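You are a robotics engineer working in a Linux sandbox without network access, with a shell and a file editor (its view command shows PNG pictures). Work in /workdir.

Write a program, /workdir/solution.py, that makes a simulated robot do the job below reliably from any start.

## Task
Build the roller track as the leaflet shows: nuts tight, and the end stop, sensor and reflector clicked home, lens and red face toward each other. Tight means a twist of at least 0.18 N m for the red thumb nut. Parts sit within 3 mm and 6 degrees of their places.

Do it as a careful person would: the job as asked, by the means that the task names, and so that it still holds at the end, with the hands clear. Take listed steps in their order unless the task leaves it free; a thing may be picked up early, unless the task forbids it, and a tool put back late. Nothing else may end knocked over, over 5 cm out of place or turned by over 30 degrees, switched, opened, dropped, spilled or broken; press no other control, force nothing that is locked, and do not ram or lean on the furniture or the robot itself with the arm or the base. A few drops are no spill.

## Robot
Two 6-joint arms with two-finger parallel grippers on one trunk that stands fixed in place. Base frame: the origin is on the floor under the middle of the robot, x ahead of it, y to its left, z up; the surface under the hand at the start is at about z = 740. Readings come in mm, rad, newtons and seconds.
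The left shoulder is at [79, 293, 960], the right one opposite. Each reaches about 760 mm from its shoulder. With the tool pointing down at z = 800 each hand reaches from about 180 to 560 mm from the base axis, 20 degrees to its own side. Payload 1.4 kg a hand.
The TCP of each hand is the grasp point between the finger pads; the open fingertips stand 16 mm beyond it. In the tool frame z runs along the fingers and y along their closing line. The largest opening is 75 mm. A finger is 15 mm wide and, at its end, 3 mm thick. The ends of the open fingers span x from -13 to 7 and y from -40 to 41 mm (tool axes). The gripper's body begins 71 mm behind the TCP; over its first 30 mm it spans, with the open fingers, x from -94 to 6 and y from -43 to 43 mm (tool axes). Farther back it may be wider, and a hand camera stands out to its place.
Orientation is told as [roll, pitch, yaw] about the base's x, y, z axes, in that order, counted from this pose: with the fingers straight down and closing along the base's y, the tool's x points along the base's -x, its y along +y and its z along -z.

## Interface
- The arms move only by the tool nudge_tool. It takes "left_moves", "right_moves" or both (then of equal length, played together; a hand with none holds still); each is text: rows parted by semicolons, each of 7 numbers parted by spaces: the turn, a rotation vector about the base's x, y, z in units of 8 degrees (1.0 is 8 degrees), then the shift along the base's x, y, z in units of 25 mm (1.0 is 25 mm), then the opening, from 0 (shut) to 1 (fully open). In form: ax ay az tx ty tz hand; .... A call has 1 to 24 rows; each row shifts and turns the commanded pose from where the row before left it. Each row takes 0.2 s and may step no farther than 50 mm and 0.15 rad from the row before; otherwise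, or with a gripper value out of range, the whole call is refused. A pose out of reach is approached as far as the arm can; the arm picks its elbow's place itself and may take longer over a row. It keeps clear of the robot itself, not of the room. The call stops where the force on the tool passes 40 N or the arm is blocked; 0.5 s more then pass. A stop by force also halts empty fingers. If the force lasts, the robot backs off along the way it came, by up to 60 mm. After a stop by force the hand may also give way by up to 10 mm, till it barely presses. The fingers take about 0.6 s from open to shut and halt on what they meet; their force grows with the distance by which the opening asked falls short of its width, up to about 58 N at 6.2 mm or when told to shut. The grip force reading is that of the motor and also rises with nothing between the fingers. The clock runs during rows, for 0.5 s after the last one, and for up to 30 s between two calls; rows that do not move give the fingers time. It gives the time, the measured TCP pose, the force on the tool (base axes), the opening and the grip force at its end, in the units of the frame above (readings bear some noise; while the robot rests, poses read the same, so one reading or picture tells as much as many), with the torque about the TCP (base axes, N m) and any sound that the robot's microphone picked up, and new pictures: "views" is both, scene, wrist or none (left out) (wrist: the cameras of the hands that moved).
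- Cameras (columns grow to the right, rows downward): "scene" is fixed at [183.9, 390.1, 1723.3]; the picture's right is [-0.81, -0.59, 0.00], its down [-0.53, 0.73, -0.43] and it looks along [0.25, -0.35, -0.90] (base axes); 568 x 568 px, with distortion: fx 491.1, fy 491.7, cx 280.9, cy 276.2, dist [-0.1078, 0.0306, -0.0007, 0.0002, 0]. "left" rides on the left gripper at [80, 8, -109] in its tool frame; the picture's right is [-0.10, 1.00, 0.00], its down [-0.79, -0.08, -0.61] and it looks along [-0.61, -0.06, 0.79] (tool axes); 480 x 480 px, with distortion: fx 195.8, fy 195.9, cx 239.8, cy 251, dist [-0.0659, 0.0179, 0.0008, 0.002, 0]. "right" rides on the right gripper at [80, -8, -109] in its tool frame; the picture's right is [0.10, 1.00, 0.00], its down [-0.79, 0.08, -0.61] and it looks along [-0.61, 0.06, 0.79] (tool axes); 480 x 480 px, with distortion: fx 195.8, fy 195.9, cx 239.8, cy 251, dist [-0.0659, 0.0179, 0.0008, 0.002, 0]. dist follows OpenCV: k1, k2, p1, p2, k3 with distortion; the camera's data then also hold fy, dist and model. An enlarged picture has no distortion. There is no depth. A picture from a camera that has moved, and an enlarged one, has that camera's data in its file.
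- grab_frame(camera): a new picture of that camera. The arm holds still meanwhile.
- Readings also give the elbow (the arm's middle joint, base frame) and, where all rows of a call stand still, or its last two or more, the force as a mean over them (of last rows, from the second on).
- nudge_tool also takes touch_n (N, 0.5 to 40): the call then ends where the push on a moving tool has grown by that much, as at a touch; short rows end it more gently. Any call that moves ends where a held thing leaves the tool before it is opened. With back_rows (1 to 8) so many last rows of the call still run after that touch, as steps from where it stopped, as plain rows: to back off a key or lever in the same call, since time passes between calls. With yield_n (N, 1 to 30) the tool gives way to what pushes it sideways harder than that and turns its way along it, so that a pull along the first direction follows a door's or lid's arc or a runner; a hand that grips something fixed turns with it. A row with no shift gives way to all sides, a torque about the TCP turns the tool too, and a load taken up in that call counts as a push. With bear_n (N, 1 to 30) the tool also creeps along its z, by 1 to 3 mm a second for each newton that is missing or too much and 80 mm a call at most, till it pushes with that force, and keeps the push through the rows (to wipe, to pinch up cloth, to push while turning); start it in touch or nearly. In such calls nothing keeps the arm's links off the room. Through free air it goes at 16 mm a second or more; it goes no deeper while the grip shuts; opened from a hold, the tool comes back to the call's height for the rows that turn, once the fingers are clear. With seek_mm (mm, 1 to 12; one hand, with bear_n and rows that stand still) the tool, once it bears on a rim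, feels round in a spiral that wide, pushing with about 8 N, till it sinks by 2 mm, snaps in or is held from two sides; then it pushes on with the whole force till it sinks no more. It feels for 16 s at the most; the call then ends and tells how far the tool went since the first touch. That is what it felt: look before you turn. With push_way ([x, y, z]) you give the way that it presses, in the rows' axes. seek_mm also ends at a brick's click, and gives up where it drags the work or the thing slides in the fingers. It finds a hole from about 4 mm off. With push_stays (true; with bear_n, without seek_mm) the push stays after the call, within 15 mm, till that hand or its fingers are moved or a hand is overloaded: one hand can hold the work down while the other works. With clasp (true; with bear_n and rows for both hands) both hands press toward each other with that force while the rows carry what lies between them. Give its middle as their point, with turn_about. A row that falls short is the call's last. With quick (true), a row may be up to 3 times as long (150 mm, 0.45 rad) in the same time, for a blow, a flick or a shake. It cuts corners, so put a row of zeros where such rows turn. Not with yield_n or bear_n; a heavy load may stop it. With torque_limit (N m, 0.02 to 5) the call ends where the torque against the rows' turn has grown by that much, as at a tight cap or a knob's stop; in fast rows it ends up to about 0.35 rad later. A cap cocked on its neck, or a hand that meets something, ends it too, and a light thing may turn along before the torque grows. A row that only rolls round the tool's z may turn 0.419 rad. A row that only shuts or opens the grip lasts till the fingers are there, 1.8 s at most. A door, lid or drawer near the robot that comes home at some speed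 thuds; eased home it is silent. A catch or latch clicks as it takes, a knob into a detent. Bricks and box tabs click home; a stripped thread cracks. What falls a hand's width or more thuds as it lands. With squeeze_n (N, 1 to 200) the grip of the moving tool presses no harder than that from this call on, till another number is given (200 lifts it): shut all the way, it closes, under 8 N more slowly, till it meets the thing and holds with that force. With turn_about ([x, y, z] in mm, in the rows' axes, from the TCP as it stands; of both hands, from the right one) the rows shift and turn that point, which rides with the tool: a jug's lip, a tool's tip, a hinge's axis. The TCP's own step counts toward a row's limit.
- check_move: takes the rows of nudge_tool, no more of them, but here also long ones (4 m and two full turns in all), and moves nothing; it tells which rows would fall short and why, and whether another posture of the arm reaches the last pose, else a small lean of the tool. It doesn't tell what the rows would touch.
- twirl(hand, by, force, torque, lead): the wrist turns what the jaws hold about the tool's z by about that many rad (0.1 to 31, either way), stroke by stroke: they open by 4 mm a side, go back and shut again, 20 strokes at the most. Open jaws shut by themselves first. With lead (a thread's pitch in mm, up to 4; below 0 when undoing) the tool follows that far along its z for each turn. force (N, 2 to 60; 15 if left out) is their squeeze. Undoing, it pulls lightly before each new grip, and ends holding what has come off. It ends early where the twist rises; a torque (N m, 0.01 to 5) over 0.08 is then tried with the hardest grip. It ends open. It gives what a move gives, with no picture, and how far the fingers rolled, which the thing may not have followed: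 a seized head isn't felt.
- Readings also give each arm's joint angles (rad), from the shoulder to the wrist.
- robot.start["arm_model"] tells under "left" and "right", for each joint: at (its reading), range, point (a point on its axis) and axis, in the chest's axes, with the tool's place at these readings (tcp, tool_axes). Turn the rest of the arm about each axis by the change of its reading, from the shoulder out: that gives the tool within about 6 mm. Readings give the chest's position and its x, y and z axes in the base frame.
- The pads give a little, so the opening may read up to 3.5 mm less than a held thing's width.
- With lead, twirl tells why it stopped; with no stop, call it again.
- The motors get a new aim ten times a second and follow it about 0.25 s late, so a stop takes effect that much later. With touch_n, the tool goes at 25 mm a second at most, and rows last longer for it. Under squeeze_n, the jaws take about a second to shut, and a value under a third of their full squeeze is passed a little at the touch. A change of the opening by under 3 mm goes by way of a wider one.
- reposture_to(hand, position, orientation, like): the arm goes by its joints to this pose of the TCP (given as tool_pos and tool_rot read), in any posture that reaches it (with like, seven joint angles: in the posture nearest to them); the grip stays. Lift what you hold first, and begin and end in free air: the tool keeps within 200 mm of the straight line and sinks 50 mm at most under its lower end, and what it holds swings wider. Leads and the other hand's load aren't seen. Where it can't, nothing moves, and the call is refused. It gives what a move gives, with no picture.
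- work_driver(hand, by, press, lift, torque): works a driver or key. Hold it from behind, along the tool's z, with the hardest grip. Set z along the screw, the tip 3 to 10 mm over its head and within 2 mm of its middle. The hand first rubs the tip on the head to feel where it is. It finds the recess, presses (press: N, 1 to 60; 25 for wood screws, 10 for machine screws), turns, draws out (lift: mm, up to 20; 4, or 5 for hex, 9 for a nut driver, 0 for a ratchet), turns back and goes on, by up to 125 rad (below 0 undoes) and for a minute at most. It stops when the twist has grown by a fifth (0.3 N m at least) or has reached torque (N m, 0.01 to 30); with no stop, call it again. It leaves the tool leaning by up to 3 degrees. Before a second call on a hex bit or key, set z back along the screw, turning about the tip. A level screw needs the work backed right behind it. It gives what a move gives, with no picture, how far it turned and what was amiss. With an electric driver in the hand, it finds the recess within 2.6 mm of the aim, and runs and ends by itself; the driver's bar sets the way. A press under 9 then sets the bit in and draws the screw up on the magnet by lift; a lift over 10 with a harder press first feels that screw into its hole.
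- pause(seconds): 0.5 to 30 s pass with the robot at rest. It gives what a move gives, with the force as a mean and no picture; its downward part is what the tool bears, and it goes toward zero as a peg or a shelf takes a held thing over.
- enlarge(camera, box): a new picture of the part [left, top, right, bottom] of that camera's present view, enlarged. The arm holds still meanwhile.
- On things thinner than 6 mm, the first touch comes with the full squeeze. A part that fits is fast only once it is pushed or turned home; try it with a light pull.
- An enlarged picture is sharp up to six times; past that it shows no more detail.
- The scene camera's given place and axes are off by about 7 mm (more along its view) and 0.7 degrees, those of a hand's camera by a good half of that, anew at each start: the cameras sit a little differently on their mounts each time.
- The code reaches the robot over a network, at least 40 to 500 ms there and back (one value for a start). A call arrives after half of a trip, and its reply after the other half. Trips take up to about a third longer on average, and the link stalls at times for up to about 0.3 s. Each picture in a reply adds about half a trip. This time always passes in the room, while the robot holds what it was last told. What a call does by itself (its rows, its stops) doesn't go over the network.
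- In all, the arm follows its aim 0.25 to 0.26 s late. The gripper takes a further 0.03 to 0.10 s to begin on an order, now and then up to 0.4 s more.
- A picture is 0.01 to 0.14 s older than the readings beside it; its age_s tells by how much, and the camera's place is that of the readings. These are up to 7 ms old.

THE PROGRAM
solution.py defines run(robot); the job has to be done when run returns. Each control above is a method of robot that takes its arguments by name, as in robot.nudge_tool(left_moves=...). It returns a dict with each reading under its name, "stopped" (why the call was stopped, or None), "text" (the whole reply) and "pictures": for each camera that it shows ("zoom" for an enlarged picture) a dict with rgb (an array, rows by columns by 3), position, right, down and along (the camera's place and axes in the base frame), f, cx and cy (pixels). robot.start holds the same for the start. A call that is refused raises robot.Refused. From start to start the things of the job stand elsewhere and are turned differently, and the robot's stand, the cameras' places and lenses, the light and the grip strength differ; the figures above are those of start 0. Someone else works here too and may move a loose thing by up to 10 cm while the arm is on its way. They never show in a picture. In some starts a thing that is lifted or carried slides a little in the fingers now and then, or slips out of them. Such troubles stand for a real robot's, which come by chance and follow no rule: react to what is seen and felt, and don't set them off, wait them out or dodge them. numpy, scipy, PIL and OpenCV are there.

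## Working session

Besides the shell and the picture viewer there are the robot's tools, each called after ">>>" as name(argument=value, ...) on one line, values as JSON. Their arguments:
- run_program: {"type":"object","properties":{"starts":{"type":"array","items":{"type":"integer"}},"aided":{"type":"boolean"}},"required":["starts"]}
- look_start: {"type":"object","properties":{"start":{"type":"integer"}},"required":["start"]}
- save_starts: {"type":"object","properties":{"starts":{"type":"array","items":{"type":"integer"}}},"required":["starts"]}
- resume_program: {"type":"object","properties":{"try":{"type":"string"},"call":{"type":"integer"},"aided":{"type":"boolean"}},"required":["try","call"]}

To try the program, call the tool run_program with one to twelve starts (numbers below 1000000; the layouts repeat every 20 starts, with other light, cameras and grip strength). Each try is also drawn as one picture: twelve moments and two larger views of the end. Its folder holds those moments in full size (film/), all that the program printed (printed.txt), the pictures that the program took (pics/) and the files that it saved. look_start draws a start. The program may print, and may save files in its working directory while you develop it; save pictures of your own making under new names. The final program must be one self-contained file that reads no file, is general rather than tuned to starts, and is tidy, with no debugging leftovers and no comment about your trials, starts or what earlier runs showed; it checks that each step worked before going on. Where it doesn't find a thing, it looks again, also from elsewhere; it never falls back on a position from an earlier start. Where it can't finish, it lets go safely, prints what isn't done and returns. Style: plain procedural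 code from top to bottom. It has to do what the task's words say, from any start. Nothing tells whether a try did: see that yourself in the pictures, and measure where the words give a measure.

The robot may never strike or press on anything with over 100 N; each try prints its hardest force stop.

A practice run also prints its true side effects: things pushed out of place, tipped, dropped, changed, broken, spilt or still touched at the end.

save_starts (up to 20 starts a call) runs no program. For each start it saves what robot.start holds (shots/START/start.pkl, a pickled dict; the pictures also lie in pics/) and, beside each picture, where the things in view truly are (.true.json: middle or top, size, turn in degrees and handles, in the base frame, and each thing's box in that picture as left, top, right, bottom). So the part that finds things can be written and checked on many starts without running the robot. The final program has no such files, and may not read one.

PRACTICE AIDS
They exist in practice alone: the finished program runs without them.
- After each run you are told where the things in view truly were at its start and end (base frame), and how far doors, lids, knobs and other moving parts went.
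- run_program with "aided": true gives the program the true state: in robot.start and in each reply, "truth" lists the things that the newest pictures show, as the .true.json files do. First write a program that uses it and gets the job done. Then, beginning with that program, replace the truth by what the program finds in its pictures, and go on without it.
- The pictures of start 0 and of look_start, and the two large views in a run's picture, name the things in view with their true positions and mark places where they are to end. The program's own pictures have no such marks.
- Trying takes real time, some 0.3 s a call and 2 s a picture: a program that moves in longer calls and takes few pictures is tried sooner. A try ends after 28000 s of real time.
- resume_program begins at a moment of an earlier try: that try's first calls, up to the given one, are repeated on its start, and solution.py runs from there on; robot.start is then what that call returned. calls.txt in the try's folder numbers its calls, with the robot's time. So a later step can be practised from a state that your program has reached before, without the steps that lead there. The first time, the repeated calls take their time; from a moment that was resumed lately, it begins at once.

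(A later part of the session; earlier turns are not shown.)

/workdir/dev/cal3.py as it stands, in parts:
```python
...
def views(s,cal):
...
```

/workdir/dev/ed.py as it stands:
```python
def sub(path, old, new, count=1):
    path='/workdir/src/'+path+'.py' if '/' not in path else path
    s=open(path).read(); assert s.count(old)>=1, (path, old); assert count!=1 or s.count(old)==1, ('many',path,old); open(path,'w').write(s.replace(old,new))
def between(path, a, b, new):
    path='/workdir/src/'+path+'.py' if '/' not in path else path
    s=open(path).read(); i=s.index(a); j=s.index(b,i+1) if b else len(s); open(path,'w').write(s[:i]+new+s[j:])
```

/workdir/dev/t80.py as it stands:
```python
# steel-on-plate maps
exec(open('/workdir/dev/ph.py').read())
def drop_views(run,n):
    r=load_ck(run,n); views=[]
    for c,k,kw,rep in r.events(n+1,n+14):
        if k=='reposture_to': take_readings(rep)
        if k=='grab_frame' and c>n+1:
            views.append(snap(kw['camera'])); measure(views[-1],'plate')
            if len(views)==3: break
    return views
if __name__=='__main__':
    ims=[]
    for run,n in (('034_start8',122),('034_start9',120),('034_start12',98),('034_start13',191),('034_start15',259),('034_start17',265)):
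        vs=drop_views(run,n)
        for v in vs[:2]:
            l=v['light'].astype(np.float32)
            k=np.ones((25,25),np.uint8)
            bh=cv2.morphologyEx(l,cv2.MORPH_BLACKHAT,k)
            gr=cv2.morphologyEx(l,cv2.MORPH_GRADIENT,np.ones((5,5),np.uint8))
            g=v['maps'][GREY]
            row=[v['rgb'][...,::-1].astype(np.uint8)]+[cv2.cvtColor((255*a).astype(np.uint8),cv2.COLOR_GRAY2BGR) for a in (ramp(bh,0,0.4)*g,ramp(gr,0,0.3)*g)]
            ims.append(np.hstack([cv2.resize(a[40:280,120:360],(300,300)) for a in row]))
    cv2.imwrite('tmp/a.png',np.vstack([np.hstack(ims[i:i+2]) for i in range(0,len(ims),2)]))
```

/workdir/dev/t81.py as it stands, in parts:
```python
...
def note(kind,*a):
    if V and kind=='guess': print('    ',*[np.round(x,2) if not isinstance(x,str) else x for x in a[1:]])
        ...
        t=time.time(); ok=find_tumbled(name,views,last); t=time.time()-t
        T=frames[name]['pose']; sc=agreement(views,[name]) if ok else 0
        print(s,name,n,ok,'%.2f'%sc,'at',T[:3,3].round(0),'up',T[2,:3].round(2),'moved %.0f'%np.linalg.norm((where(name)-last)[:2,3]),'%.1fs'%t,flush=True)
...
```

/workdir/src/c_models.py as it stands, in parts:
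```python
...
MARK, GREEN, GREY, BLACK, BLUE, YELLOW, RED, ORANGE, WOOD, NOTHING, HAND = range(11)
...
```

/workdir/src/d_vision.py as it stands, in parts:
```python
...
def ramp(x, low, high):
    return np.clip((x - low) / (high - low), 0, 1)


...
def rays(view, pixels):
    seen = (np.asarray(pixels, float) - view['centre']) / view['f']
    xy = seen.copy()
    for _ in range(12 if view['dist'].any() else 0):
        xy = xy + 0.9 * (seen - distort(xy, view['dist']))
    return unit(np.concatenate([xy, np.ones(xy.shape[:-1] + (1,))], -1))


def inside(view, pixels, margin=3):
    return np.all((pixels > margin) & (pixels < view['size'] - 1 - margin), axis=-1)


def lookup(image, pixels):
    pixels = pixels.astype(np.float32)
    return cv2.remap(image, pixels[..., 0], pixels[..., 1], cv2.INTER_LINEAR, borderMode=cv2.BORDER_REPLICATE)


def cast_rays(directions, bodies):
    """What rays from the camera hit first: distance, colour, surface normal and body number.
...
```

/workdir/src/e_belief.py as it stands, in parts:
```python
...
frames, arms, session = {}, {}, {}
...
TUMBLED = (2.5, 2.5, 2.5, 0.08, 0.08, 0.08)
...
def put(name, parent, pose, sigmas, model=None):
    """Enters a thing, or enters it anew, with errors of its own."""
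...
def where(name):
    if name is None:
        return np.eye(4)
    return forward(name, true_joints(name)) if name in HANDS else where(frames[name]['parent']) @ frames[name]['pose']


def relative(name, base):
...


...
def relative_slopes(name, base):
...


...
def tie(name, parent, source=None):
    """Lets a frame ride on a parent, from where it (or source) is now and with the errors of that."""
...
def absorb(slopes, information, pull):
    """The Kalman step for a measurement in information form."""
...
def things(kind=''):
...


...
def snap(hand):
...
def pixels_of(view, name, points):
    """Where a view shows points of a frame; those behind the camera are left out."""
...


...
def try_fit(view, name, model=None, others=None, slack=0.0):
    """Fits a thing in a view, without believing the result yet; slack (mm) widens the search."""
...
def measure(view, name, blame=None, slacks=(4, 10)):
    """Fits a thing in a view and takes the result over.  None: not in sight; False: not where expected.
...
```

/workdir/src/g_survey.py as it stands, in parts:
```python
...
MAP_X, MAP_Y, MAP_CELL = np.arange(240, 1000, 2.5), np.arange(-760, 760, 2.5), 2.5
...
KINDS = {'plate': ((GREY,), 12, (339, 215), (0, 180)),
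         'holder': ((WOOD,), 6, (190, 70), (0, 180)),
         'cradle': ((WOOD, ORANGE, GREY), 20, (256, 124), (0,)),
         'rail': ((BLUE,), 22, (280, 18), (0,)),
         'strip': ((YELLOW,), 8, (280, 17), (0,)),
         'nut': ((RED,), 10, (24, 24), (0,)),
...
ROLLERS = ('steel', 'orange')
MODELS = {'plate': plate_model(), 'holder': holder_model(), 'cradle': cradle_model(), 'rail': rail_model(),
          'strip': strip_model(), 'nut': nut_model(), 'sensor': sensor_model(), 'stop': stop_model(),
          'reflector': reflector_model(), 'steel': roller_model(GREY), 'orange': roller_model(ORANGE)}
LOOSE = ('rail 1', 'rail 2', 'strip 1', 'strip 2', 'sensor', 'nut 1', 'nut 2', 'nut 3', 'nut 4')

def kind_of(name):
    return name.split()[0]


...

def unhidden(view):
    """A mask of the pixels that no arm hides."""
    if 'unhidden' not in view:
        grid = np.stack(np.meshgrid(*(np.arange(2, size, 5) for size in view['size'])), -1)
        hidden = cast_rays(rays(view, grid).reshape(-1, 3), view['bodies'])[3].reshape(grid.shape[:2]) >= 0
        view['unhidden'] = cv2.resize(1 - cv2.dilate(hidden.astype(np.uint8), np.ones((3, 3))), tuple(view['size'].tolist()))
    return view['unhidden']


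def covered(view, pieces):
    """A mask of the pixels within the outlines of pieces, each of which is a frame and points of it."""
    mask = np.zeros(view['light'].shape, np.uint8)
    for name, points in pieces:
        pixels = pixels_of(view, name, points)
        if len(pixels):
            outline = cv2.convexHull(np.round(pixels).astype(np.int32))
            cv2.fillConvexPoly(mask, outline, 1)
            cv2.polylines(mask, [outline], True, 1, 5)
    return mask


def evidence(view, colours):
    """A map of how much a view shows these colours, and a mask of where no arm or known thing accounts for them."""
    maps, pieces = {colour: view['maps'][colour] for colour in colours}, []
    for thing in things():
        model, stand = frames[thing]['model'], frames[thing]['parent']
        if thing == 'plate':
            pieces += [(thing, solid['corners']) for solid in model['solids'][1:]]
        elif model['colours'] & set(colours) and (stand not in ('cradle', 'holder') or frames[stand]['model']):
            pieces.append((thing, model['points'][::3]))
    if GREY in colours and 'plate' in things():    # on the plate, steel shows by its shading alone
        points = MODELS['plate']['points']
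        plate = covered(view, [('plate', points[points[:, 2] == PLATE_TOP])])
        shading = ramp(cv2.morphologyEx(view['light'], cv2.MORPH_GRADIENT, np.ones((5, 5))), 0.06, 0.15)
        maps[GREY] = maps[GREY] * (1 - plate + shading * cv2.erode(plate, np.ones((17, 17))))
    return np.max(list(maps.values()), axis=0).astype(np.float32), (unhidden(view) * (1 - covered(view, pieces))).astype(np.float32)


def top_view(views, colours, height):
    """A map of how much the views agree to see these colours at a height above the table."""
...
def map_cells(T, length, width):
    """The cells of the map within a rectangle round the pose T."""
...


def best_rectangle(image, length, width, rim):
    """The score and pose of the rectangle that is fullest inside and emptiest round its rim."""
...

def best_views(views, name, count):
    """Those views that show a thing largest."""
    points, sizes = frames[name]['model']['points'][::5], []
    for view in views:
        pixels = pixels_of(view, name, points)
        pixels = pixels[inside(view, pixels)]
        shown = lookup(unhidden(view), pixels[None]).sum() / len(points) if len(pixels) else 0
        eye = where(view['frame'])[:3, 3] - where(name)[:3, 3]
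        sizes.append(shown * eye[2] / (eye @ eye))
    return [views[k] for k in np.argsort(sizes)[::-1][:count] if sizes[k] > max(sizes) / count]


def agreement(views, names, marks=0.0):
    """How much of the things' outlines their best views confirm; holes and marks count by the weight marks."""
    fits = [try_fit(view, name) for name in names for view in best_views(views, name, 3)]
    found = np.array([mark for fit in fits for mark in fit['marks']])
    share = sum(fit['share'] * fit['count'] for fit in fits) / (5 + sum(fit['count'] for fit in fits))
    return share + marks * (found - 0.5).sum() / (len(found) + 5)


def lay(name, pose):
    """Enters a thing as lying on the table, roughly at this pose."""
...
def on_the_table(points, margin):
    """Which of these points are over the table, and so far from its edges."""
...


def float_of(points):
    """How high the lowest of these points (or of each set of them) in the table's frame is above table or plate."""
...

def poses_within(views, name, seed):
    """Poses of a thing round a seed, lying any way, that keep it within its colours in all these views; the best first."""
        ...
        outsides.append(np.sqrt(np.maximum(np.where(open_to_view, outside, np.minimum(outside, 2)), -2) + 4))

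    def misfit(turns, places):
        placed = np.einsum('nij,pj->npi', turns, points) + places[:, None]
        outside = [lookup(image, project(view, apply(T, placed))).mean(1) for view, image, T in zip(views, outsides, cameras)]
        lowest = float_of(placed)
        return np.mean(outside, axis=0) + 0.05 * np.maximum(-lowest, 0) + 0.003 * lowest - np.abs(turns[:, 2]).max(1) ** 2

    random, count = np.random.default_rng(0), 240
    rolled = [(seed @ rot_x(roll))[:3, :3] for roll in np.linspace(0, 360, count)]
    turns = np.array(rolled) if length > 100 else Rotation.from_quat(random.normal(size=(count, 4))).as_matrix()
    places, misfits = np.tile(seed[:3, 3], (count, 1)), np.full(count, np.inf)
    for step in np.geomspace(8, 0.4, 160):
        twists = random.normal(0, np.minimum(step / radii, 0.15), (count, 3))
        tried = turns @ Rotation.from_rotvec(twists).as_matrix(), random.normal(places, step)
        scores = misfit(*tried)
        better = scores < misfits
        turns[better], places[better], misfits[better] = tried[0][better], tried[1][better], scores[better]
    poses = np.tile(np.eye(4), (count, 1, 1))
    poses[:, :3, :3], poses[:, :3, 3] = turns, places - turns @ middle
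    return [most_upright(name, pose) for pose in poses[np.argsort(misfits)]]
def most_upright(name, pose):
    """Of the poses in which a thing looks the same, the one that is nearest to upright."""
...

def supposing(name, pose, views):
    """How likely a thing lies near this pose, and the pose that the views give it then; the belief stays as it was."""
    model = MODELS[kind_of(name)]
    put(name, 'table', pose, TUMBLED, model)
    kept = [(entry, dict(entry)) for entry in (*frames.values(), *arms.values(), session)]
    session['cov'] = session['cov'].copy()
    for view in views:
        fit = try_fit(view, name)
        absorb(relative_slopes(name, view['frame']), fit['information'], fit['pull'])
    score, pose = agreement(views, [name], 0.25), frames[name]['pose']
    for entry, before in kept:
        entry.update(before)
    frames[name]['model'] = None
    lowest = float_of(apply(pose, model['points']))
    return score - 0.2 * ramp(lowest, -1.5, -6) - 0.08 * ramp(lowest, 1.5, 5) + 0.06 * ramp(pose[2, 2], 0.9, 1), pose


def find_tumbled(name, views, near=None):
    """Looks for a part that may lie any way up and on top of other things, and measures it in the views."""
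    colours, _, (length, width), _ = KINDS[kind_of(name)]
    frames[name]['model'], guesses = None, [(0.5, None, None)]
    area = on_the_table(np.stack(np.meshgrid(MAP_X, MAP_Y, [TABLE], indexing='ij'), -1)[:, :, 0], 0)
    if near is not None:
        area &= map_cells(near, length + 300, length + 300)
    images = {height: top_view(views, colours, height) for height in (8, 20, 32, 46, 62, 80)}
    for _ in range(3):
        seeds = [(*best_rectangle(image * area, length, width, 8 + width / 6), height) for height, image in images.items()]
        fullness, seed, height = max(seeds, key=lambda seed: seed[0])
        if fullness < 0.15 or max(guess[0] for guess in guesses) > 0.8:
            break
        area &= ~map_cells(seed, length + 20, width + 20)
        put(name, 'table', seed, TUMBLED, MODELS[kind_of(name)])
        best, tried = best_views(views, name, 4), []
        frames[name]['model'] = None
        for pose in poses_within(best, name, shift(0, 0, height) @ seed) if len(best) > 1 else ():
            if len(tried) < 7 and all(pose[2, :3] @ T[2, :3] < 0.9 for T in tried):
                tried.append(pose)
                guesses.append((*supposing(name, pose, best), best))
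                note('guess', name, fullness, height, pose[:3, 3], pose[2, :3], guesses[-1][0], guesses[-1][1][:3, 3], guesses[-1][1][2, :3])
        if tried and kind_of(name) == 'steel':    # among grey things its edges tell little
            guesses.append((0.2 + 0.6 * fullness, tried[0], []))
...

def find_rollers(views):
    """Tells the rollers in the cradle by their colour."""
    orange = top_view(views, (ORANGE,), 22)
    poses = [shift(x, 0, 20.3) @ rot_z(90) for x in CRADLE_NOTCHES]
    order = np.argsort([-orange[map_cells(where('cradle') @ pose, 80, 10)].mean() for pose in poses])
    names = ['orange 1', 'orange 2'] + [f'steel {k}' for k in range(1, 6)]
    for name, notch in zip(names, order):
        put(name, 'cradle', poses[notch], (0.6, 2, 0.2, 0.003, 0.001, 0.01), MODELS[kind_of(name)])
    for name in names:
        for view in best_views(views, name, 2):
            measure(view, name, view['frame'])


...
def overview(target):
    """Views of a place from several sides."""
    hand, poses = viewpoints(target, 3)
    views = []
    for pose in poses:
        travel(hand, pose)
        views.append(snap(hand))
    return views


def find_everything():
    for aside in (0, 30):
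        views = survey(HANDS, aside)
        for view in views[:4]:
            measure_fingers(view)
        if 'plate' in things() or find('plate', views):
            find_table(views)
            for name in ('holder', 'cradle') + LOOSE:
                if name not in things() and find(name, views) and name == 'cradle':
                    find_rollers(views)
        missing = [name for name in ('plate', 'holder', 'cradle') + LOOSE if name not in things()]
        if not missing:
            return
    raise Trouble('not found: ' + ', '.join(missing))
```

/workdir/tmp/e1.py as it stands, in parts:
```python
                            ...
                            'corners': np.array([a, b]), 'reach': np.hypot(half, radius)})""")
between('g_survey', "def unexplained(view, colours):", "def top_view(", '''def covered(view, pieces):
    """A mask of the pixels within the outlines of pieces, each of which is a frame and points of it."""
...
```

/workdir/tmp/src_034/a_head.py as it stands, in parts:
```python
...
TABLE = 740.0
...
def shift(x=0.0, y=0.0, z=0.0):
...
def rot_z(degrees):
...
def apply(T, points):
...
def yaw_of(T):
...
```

View /workdir/tmp/a.png

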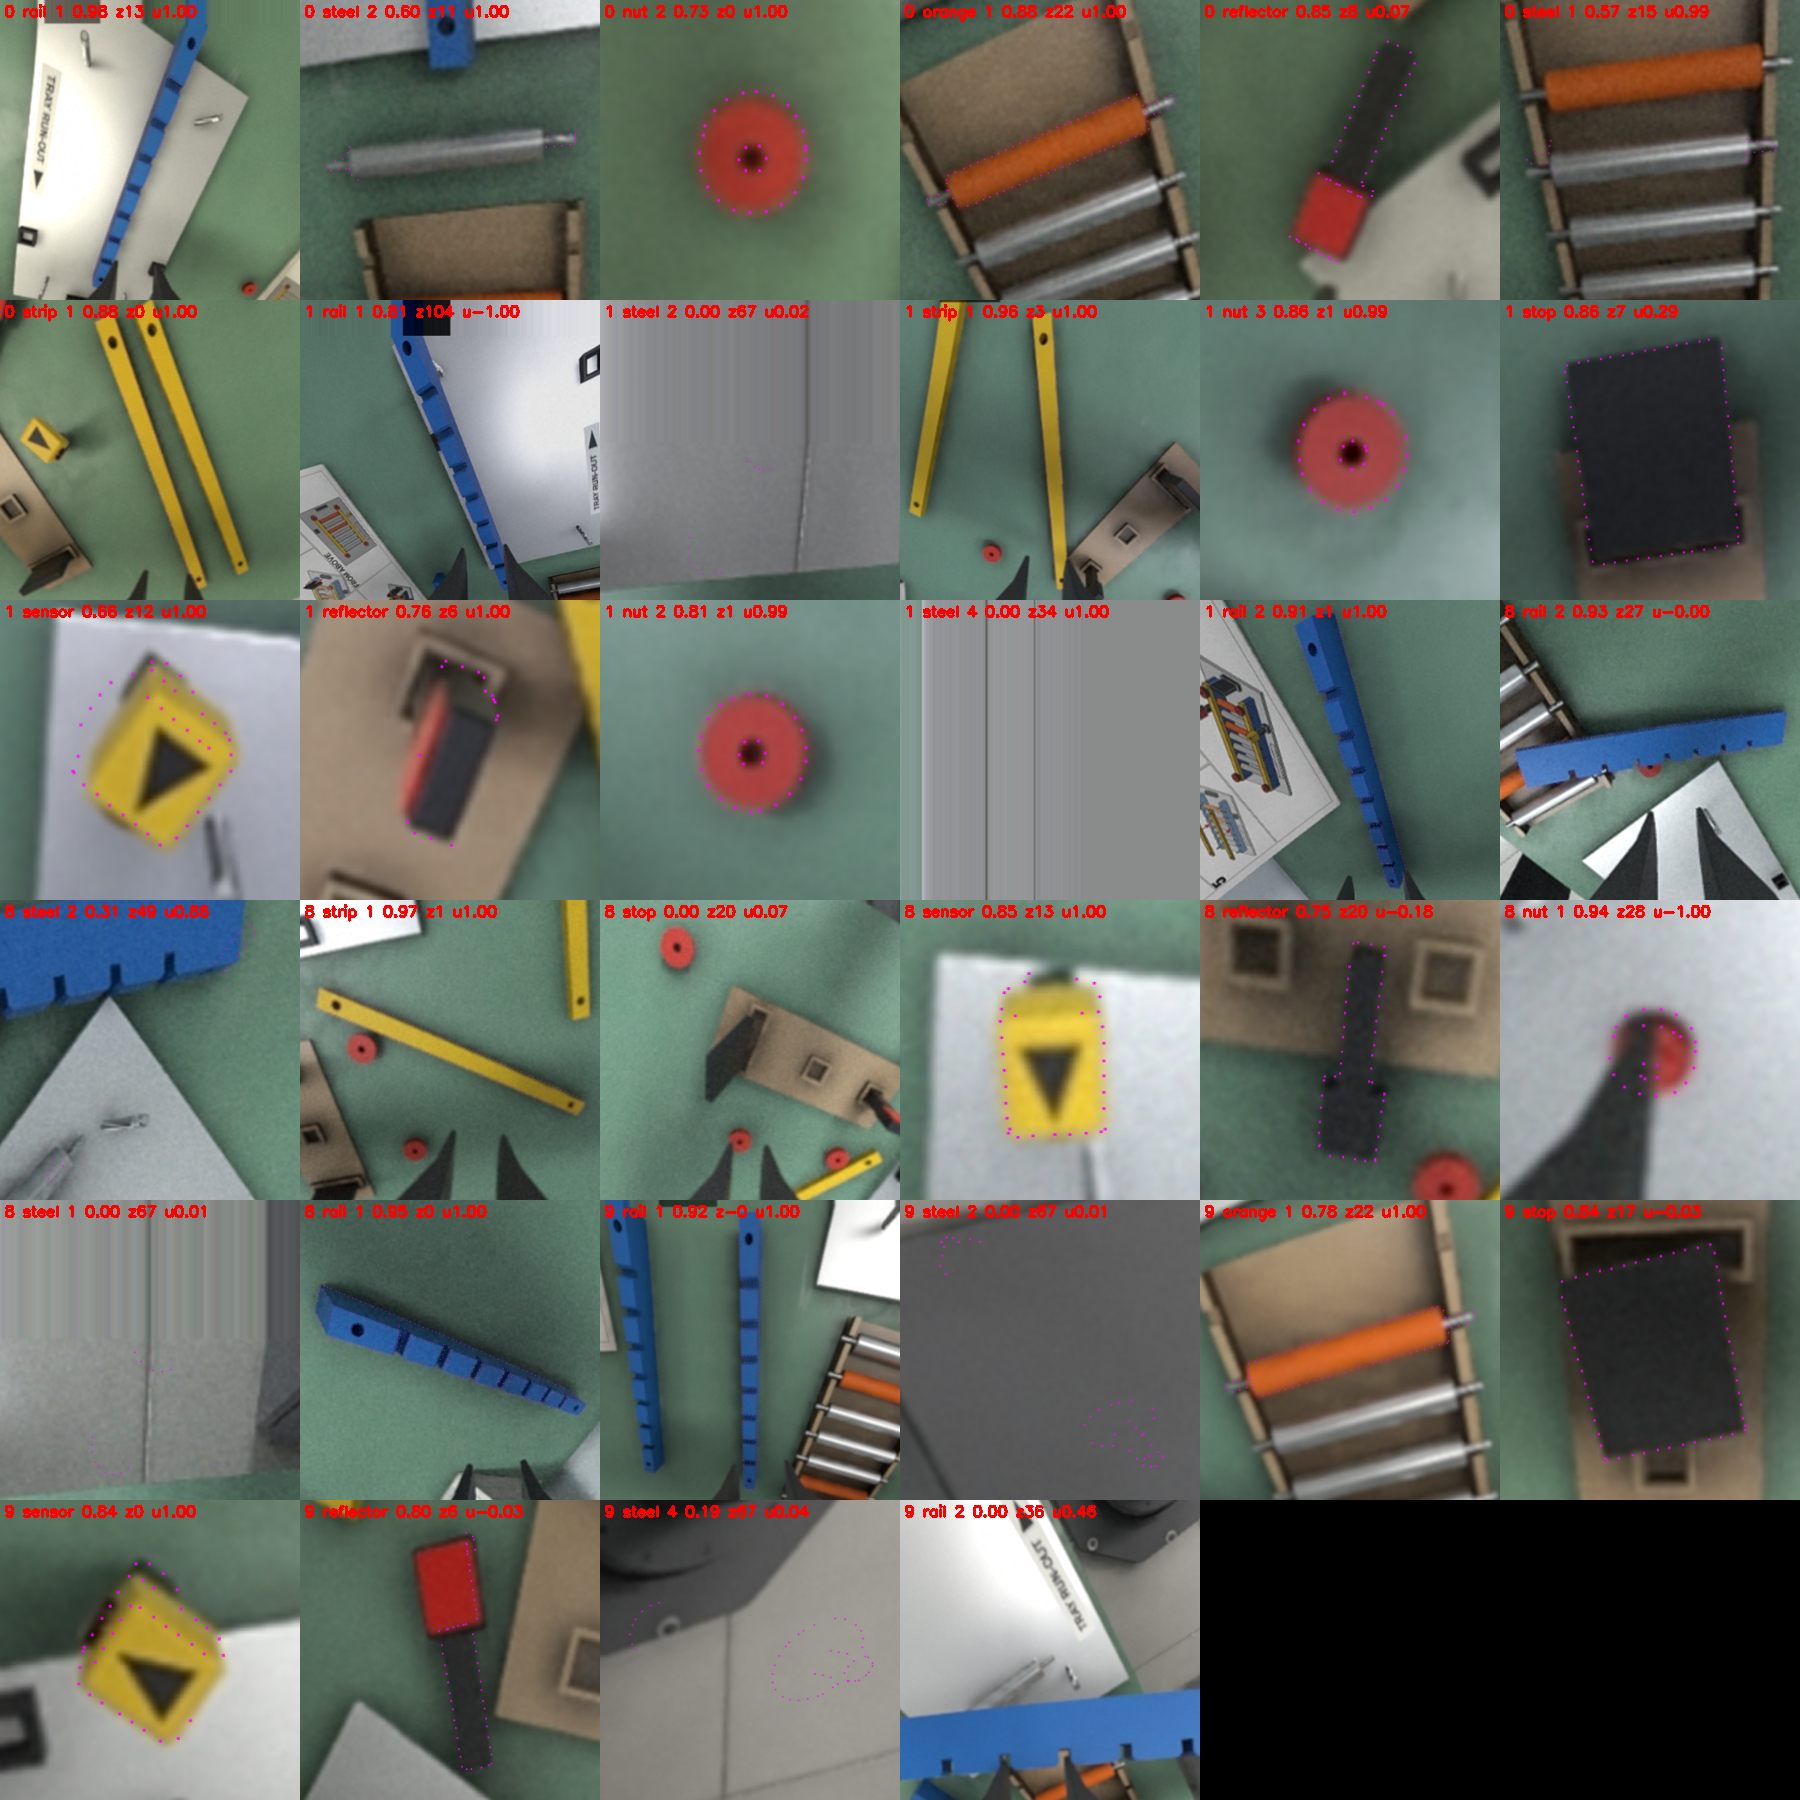

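```bash
cd /workdir && cat > tmp/e3.py <<'E'
import sys; sys.path.insert(0,'dev')
from ed import *
between('g_survey', "def unhidden(view):", "def covered(", '''def hit_mask(view, bodies):
    """A coarse mask of the pixels that show these bodies."""
    grid = np.stack(np.meshgrid(*(np.arange(2, size, 5) for size in view['size'])), -1)
    hits = cast_rays(rays(view, grid).reshape(-1, 3), bodies)[3].reshape(grid.shape[:2]) >= 0
    return cv2.resize(hits.astype(np.uint8), tuple(view['size'].tolist()))


def unhidden(view):
    """A mask of the pixels that no arm hides."""
    if 'unhidden' not in view:
        view['unhidden'] = 1 - cv2.dilate(hit_mask(view, view['bodies']), np.ones((11, 11)))
    return view['unhidden']


''')
sub('g_survey', """        maps[GREY] = maps[GREY] * (1 - plate + shading * cv2.erode(plate, np.ones((17, 17))))
""", """        table = hit_mask(view, [(frames['table']['model'], relative('table', view['frame']))])
        maps[GREY] = maps[GREY] * (cv2.erode(table & 1 - plate, np.ones((7, 7))) + shading * cv2.erode(plate, np.ones((17, 17))))
""")
sub('g_survey', "random, count = np.random.default_rng(0), 240", "random, count = np.random.default_rng(0), 80 if length > 100 else 200")
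sub('g_survey', "np.geomspace(8, 0.4, 160)", "np.geomspace(6, 0.4, 400)")
sub('g_survey', "- np.abs(turns[:, 2]).max(1) ** 2", "- 0.6 * np.abs(turns[:, 2]).max(1) ** 2")
sub('g_survey', "(256, 124), (0,))", "(256, 124), (0, 180))")
between('g_survey', "def supposing(", "def find_rollers(", '''def supposing(name, pose, views):
    """How likely a thing lies near this pose, and the pose that the views give it then; the belief stays as it was."""
    model = MODELS[kind_of(name)]
    for _ in range(2):
        kept = [(entry, dict(entry)) for entry in (*frames.values(), *arms.values(), session)]
        session['cov'] = session['cov'].copy()
        put(name, 'table', pose, TUMBLED, model)
        for view in views:
            fit = try_fit(view, name)
            absorb(relative_slopes(name, view['frame']), fit['information'], fit['pull'])
        score, pose = agreement(views, [name], 0.25), frames[name]['pose']
        for entry, before in kept:
            entry.update(before)
    lowest = float_of(apply(pose, model['points']))
    return score - 0.2 * ramp(lowest, -1.5, -6) - 0.08 * ramp(lowest, 1.5, 5) + 0.06 * ramp(pose[2, 2], 0.9, 1), pose


def place_found(name, pose):
    """Enters a part as lying flat on the table, or else as resting on whatever is nearest of table, plate and stands."""
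    pose, model = most_upright(name, pose), MODELS[kind_of(name)]
    level = 9 * (kind_of(name) in ROLLERS)
    if pose[2, 2] > 0.98 and abs(pose[2, 3] - level) < 3 and apply(pose, model['points'])[:, 2].max() < model['points'][:, 2].max() + level + 4:
        lay(name, shift(*pose[:2, 3], level) @ rot_z(yaw_of(pose)))
        return
    put(name, 'table', pose, TUMBLED, model)
    for stand in ('plate', 'cradle') if kind_of(name) == 'steel' else ():
        if np.all(np.abs(relative(name, stand)[:2, 3]) < np.array(KINDS[stand][2]) / 2):
            tie(name, stand)


def find_tumbled(name, views, near=None):
    """Looks for a part that may lie any way up and on top of other things, and measures it in the views."""
    colours, _, (length, width), _ = KINDS[kind_of(name)]
    frames[name]['model'], guesses = None, [(0.5, None, None)]
    cells = np.stack(np.meshgrid(MAP_X, MAP_Y, [TABLE], indexing='ij'), -1)[:, :, 0]
    area = on_the_table(cells, 0) * (1.0 if near is None else ramp(np.linalg.norm(cells - near[:3, 3], axis=2), length + 300, length / 2 + 60))
    images = {height: top_view(views, colours, height) for height in (8, 20, 32, 46, 62, 80)}
    for _ in range(3):
        seeds = [(*best_rectangle(image * area, length, width, 8 + width / 6), height) for height, image in images.items()]
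        fullness, seed, height = max(seeds, key=lambda seed: seed[0])
        if fullness < 0.15 or max(guess[0] for guess in guesses) > 0.8:
            break
        area = area * ~map_cells(seed, length + 20, width + 20)
        best, tried = best_views(views, 'table', 4, apply(seed, MODELS[kind_of(name)]['points'])), []
        for pose in poses_within(best, name, shift(0, 0, height) @ seed) if len(best) > 1 else ():
            if len(tried) < 7 and all(pose[2, :3] @ T[2, :3] < 0.9 for T in tried):
                tried.append(pose)
                guesses.append((*supposing(name, pose, best), best))
                note('guess', name, fullness, height, pose[:3, 3], pose[2, :3], guesses[-1][0], guesses[-1][1][:3, 3], guesses[-1][1][2, :3])
        if tried and kind_of(name) == 'steel' and tried[0][2, 2] > 0.85:    # among grey things its edges tell little
            guesses.append((0.35 + 0.35 * fullness, tried[0], best))
    _, pose, best = max(guesses, key=lambda guess: guess[0])
    if pose is not None:
        place_found(name, pose)
        for view in best:
            measure(view, name, view['frame'], ())
    return pose is not None


''')
between('g_survey', "def best_views(", "def agreement(", '''def best_views(views, name, count, points=None):
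    """Those views that show a thing, or these points of a frame, largest."""
    points, sizes = (frames[name]['model']['points'] if points is None else points)[::5], []
    for view in views:
        pixels = pixels_of(view, name, points)
        pixels = pixels[inside(view, pixels)]
        shown = lookup(unhidden(view), pixels[None]).sum() / len(points) if len(pixels) else 0
        eye = where(view['frame'])[:3, 3] - apply(where(name), points).mean(0)
        sizes.append(shown * eye[2] / (eye @ eye))
    return [views[k] for k in np.argsort(sizes)[::-1][:count] if sizes[k] > max(sizes) / count]


''')
sub('g_survey', """        views.append(snap(hand))
    return views


def find_everything""", """        views.append(snap(hand))
        for stand in set(STANDS) & set(things()):
            measure(views[-1], stand)
    return views


def find_everything""")
sub('g_survey', "LOOSE = (", "STANDS = ('plate', 'holder', 'cradle')\nLOOSE = (")
sub('g_survey', "for stand in set(STANDS) & set(things()):", "for stand in [stand for stand in STANDS if stand in things()]:")
sub('g_survey', "for name in ('plate', 'holder', 'cradle') + LOOSE if", "for name in STANDS + LOOSE if")
E
python tmp/e3.py; sed -i "s/views.append(snap(kw\['camera'\])); measure(views\[-1\],'plate')/views.append(snap(kw['camera'])); [measure(views[-1],k) for k in STANDS]/" dev/t80.py; rm -f tmp/known_*.pkl; export OMP_NUM_THREADS=1 OPENBLAS_NUM_THREADS=1; sed -i "s/T=frames\[name\]\['pose'\]; sc=/T=relative(name,'table'); sc=/" dev/t81.py; (V=1 timeout 560 python dev/t81.py tmp/a.png 0 1 8 9 > tmp/a.txt 2>&1 & V=1 timeout 560 python dev/t81.py tmp/b.png 12 13 15 17 > tmp/b.txt 2>&1; wait); cat tmp/a.txt tmp/b.txt | grep -v '^  ' | cut -c1-90
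```

```text
0 rail 1 63 True 0.97 at [440. -47.  13.] up [-0.    0.02  1.  ] moved 7 11.2s
0 steel 2 88 True 0.64 at [458. 130.   9.] up [-0.  0.  1.] moved 4 15.1s
0 nut 2 119 True 0.67 at [ 306. -304.   -0.] up [-0.  0.  1.] moved 3 2.6s
0 orange 1 143 True 0.87 at [446. 219.  22.] up [ 0.02 -0.01  1.  ] moved 1 9.0s
0 reflector 164 True 0.83 at [ 446. -289.   16.] up [ 0.95 -0.33 -0.01] moved 11 5.5s
0 steel 1 186 True 0.56 at [452. 255.  15.] up [-0.05  0.    1.  ] moved 2 16.0s
0 strip 1 210 True 0.88 at [ 567. -447.    0.] up [-0. -0.  1.] moved 5 9.5s
1 rail 1 93 True 0.96 at [510.  68.  70.] up [0. 0. 1.] moved 3 11.3s
1 steel 2 113 True 0.64 at [387. 306.  21.] up [-0.02 -0.    1.  ] moved 2 16.1s
1 strip 1 139 True 0.96 at [ 573. -298.    3.] up [ 0.02 -0.01  1.  ] moved 15 8.6s
1 nut 3 161 True 0.78 at [ 348. -218.    0.] up [0. 0. 1.] moved 1 2.4s
1 stop 185 True 0.87 at [ 433. -397.    4.] up [-0.03 -0.96  0.29] moved 56 9.3s
1 sensor 206 True 0.93 at [353. -85.  13.] up [ 0.01 -0.    1.  ] moved 1 16.8s
1 reflector 228 True 0.74 at [ 485. -217.    6.] up [ 0.01 -0.01  1.  ] moved 0 23.8s
1 nut 2 249 True 0.79 at [ 327. -328.    0.] up [-0.  0.  1.] moved 1 3.2s
1 steel 4 272 True 0.54 at [432. 278.   9.] up [-0. -0.  1.] moved 25 17.3s
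1 rail 2 294 True 0.92 at [692. 353.   0.] up [-0. -0.  1.] moved 1 10.6s
8 rail 2 99 True 0.93 at [523. 204.  26.] up [ 0.13 -0.99  0.  ] moved 11 10.4s
8 steel 2 122 True 0.00 at [426. 106.  21.] up [0. 0. 1.] moved 5 14.6s
8 strip 1 149 True 0.87 at [ 578. -309.    0.] up [ 0. -0.  1.] moved 28 10.5s
8 stop 173 True 0.82 at [ 393. -423.   21.] up [ 0.49 -0.4   0.78] moved 3 14.9s
8 sensor 192 True 0.89 at [ 347. -176.   12.] up [-0.02  0.01  1.  ] moved 2 3.8s
8 reflector 214 True 0.77 at [ 394. -313.   20.] up [-0.98  0.01 -0.19] moved 27 15.0s
8 nut 1 238 True 0.94 at [ 464. -104.   27.] up [ 0.    0.01 -1.  ] moved 123 2.0s
8 steel 1 270 True 0.56 at [395. 298.  21.] up [-0.01  0.    1.  ] moved 8 16.0s
8 rail 1 290 True 0.95 at [729. 330.   0.] up [0. 0. 1.] moved 12 11.0s
9 rail 1 99 True 0.89 at [601. 299.  -0.] up [-0. -0.  1.] moved 2 10.9s
9 steel 2 120 True 0.00 at [455.  66.  21.] up [0. 0. 1.] moved 3 14.3s
9 orange 1 156 True 0.79 at [451. 274.  22.] up [-0.    0.04  1.  ] moved 0 16.0s
9 stop 177 True 0.84 at [ 507. -280.   18.] up [0.01 1.   0.01] moved 59 12.8s
9 sensor 196 True 0.82 at [ 385. -156.    0.] up [-0.  0.  1.] moved 1 3.3s
9 reflector 217 True 0.75 at [ 498. -152.    6.] up [ 1.    0.09 -0.03] moved 7 12.4s
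9 steel 4 242 False 0.00 at [446.  61. 140.] up [-0.    0.01  1.  ] moved 0 12.6s
9 rail 2 264 True 0.70 at [430. 148. 139.] up [ 0.01 -0.99 -0.1 ] moved 34 18.3s
12 steel 2 98 True 0.00 at [416. -55.  21.] up [ 0. -0.  1.] moved 5 14.6s
12 strip 1 121 True 0.94 at [503. -63.  13.] up [ 0.01 -0.03  1.  ] moved 2 9.4s
12 nut 2 147 True 0.72 at [ 348. -261.   -0.] up [ 0. -0.  1.] moved 2 2.5s
12 orange 1 168 True 0.87 at [423. 199.  23.] up [0.21 0.03 0.98] moved 3 9.0s
12 stop 188 True 0.85 at [ 452. -203.   -0.] up [ 0. -0.  1.] moved 1 6.3s
12 sensor 208 True 0.59 at [ 320. -219.    0.] up [-0.  0.  1.] moved 1 9.3s
12 nut 1 236 True 0.93 at [ 475. -136.   28.] up [-0.    0.01 -1.  ] moved 59 2.7s
12 steel 1 260 True 0.54 at [415. 158.   9.] up [ 0. -0.  1.] moved 51 15.3s
12 rail 1 282 True 0.96 at [549. 233.  -0.] up [-0.  0.  1.] moved 3 11.1s
13 rail 1 79 True 0.93 at [616. 378.  -0.] up [-0. -0.  1.] moved 2 11.4s
13 strip 1 101 True 0.86 at [520. -52.  25.] up [-0.07 -0.99  0.11] moved 4 9.3s
13 nut 1 122 True 0.77 at [ 368. -180.   -0.] up [0. 0. 1.] moved 2 2.1s
13 stop 141 True 0.88 at [ 430. -324.    6.] up [-0. -0.  1.] moved 4 6.0s
13 nut 2 162 True 0.73 at [ 485. -176.   -0.] up [0. 0. 1.] moved 2 3.2s
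13 steel 2 191 True 0.00 at [498. -43.  21.] up [-0. -0.  1.] moved 173 17.9s
13 rail 2 213 True 0.95 at [722. 424.   0.] up [-0. -0.  1.] moved 2 14.2s
15 strip 1 103 True 0.85 at [ 635. -291.   -0.] up [ 0. -0.  1.] moved 36 19.4s
15 nut 1 124 True 0.94 at [486.  -6.  13.] up [-0.02  0.03  1.  ] moved 1 2.9s
15 orange 1 150 True 0.86 at [458.  83.  21.] up [-0.    0.02  1.  ] moved 8 9.4s
15 stop 172 True 0.82 at [ 445. -416.    5.] up [-0.   -0.01  1.  ] moved 1 6.4s
15 sensor 191 True 0.69 at [ 353. -301.    0.] up [-0. -0.  1.] moved 1 11.3s
15 reflector 215 True 0.97 at [ 484. -225.   18.] up [ 0.01 -0.99  0.12] moved 5 5.6s
15 nut 3 235 True 0.86 at [ 306. -492.   15.] up [-0.    0.16 -0.99] moved 90 2.2s
15 steel 2 259 True 0.00 at [440.  27.  21.] up [0. 0. 1.] moved 1 15.0s
15 rail 2 281 True 0.93 at [564.  71.   7.] up [-0.    1.   -0.01] moved 36 11.0s
17 rail 2 105 True 0.91 at [626. 189.  -0.] up [-0. -0.  1.] moved 3 11.0s
17 steel 2 125 True 0.45 at [437. 168.  16.] up [ 0.08 -0.    1.  ] moved 2 16.1s
17 strip 1 152 True 0.97 at [ 575. -237.   10.] up [0.06 0.01 1.  ] moved 2 9.9s
17 orange 1 174 True 0.91 at [448. 200.  23.] up [-0.01  0.07  1.  ] moved 3 9.0s
17 stop 195 True 0.86 at [ 499. -461.    8.] up [ 0.01 -0.42  0.91] moved 3 14.5s
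17 sensor 218 True 0.80 at [ 301. -292.   11.] up [ 0.04  1.   -0.01] moved 26 3.8s
17 reflector 242 True 0.78 at [ 488. -269.   -0.] up [ 0. -0.  1.] moved 2 6.7s
17 steel 4 265 True 0.00 at [447.  58.  21.] up [ 0. -0.  1.] moved 5 14.3s
```

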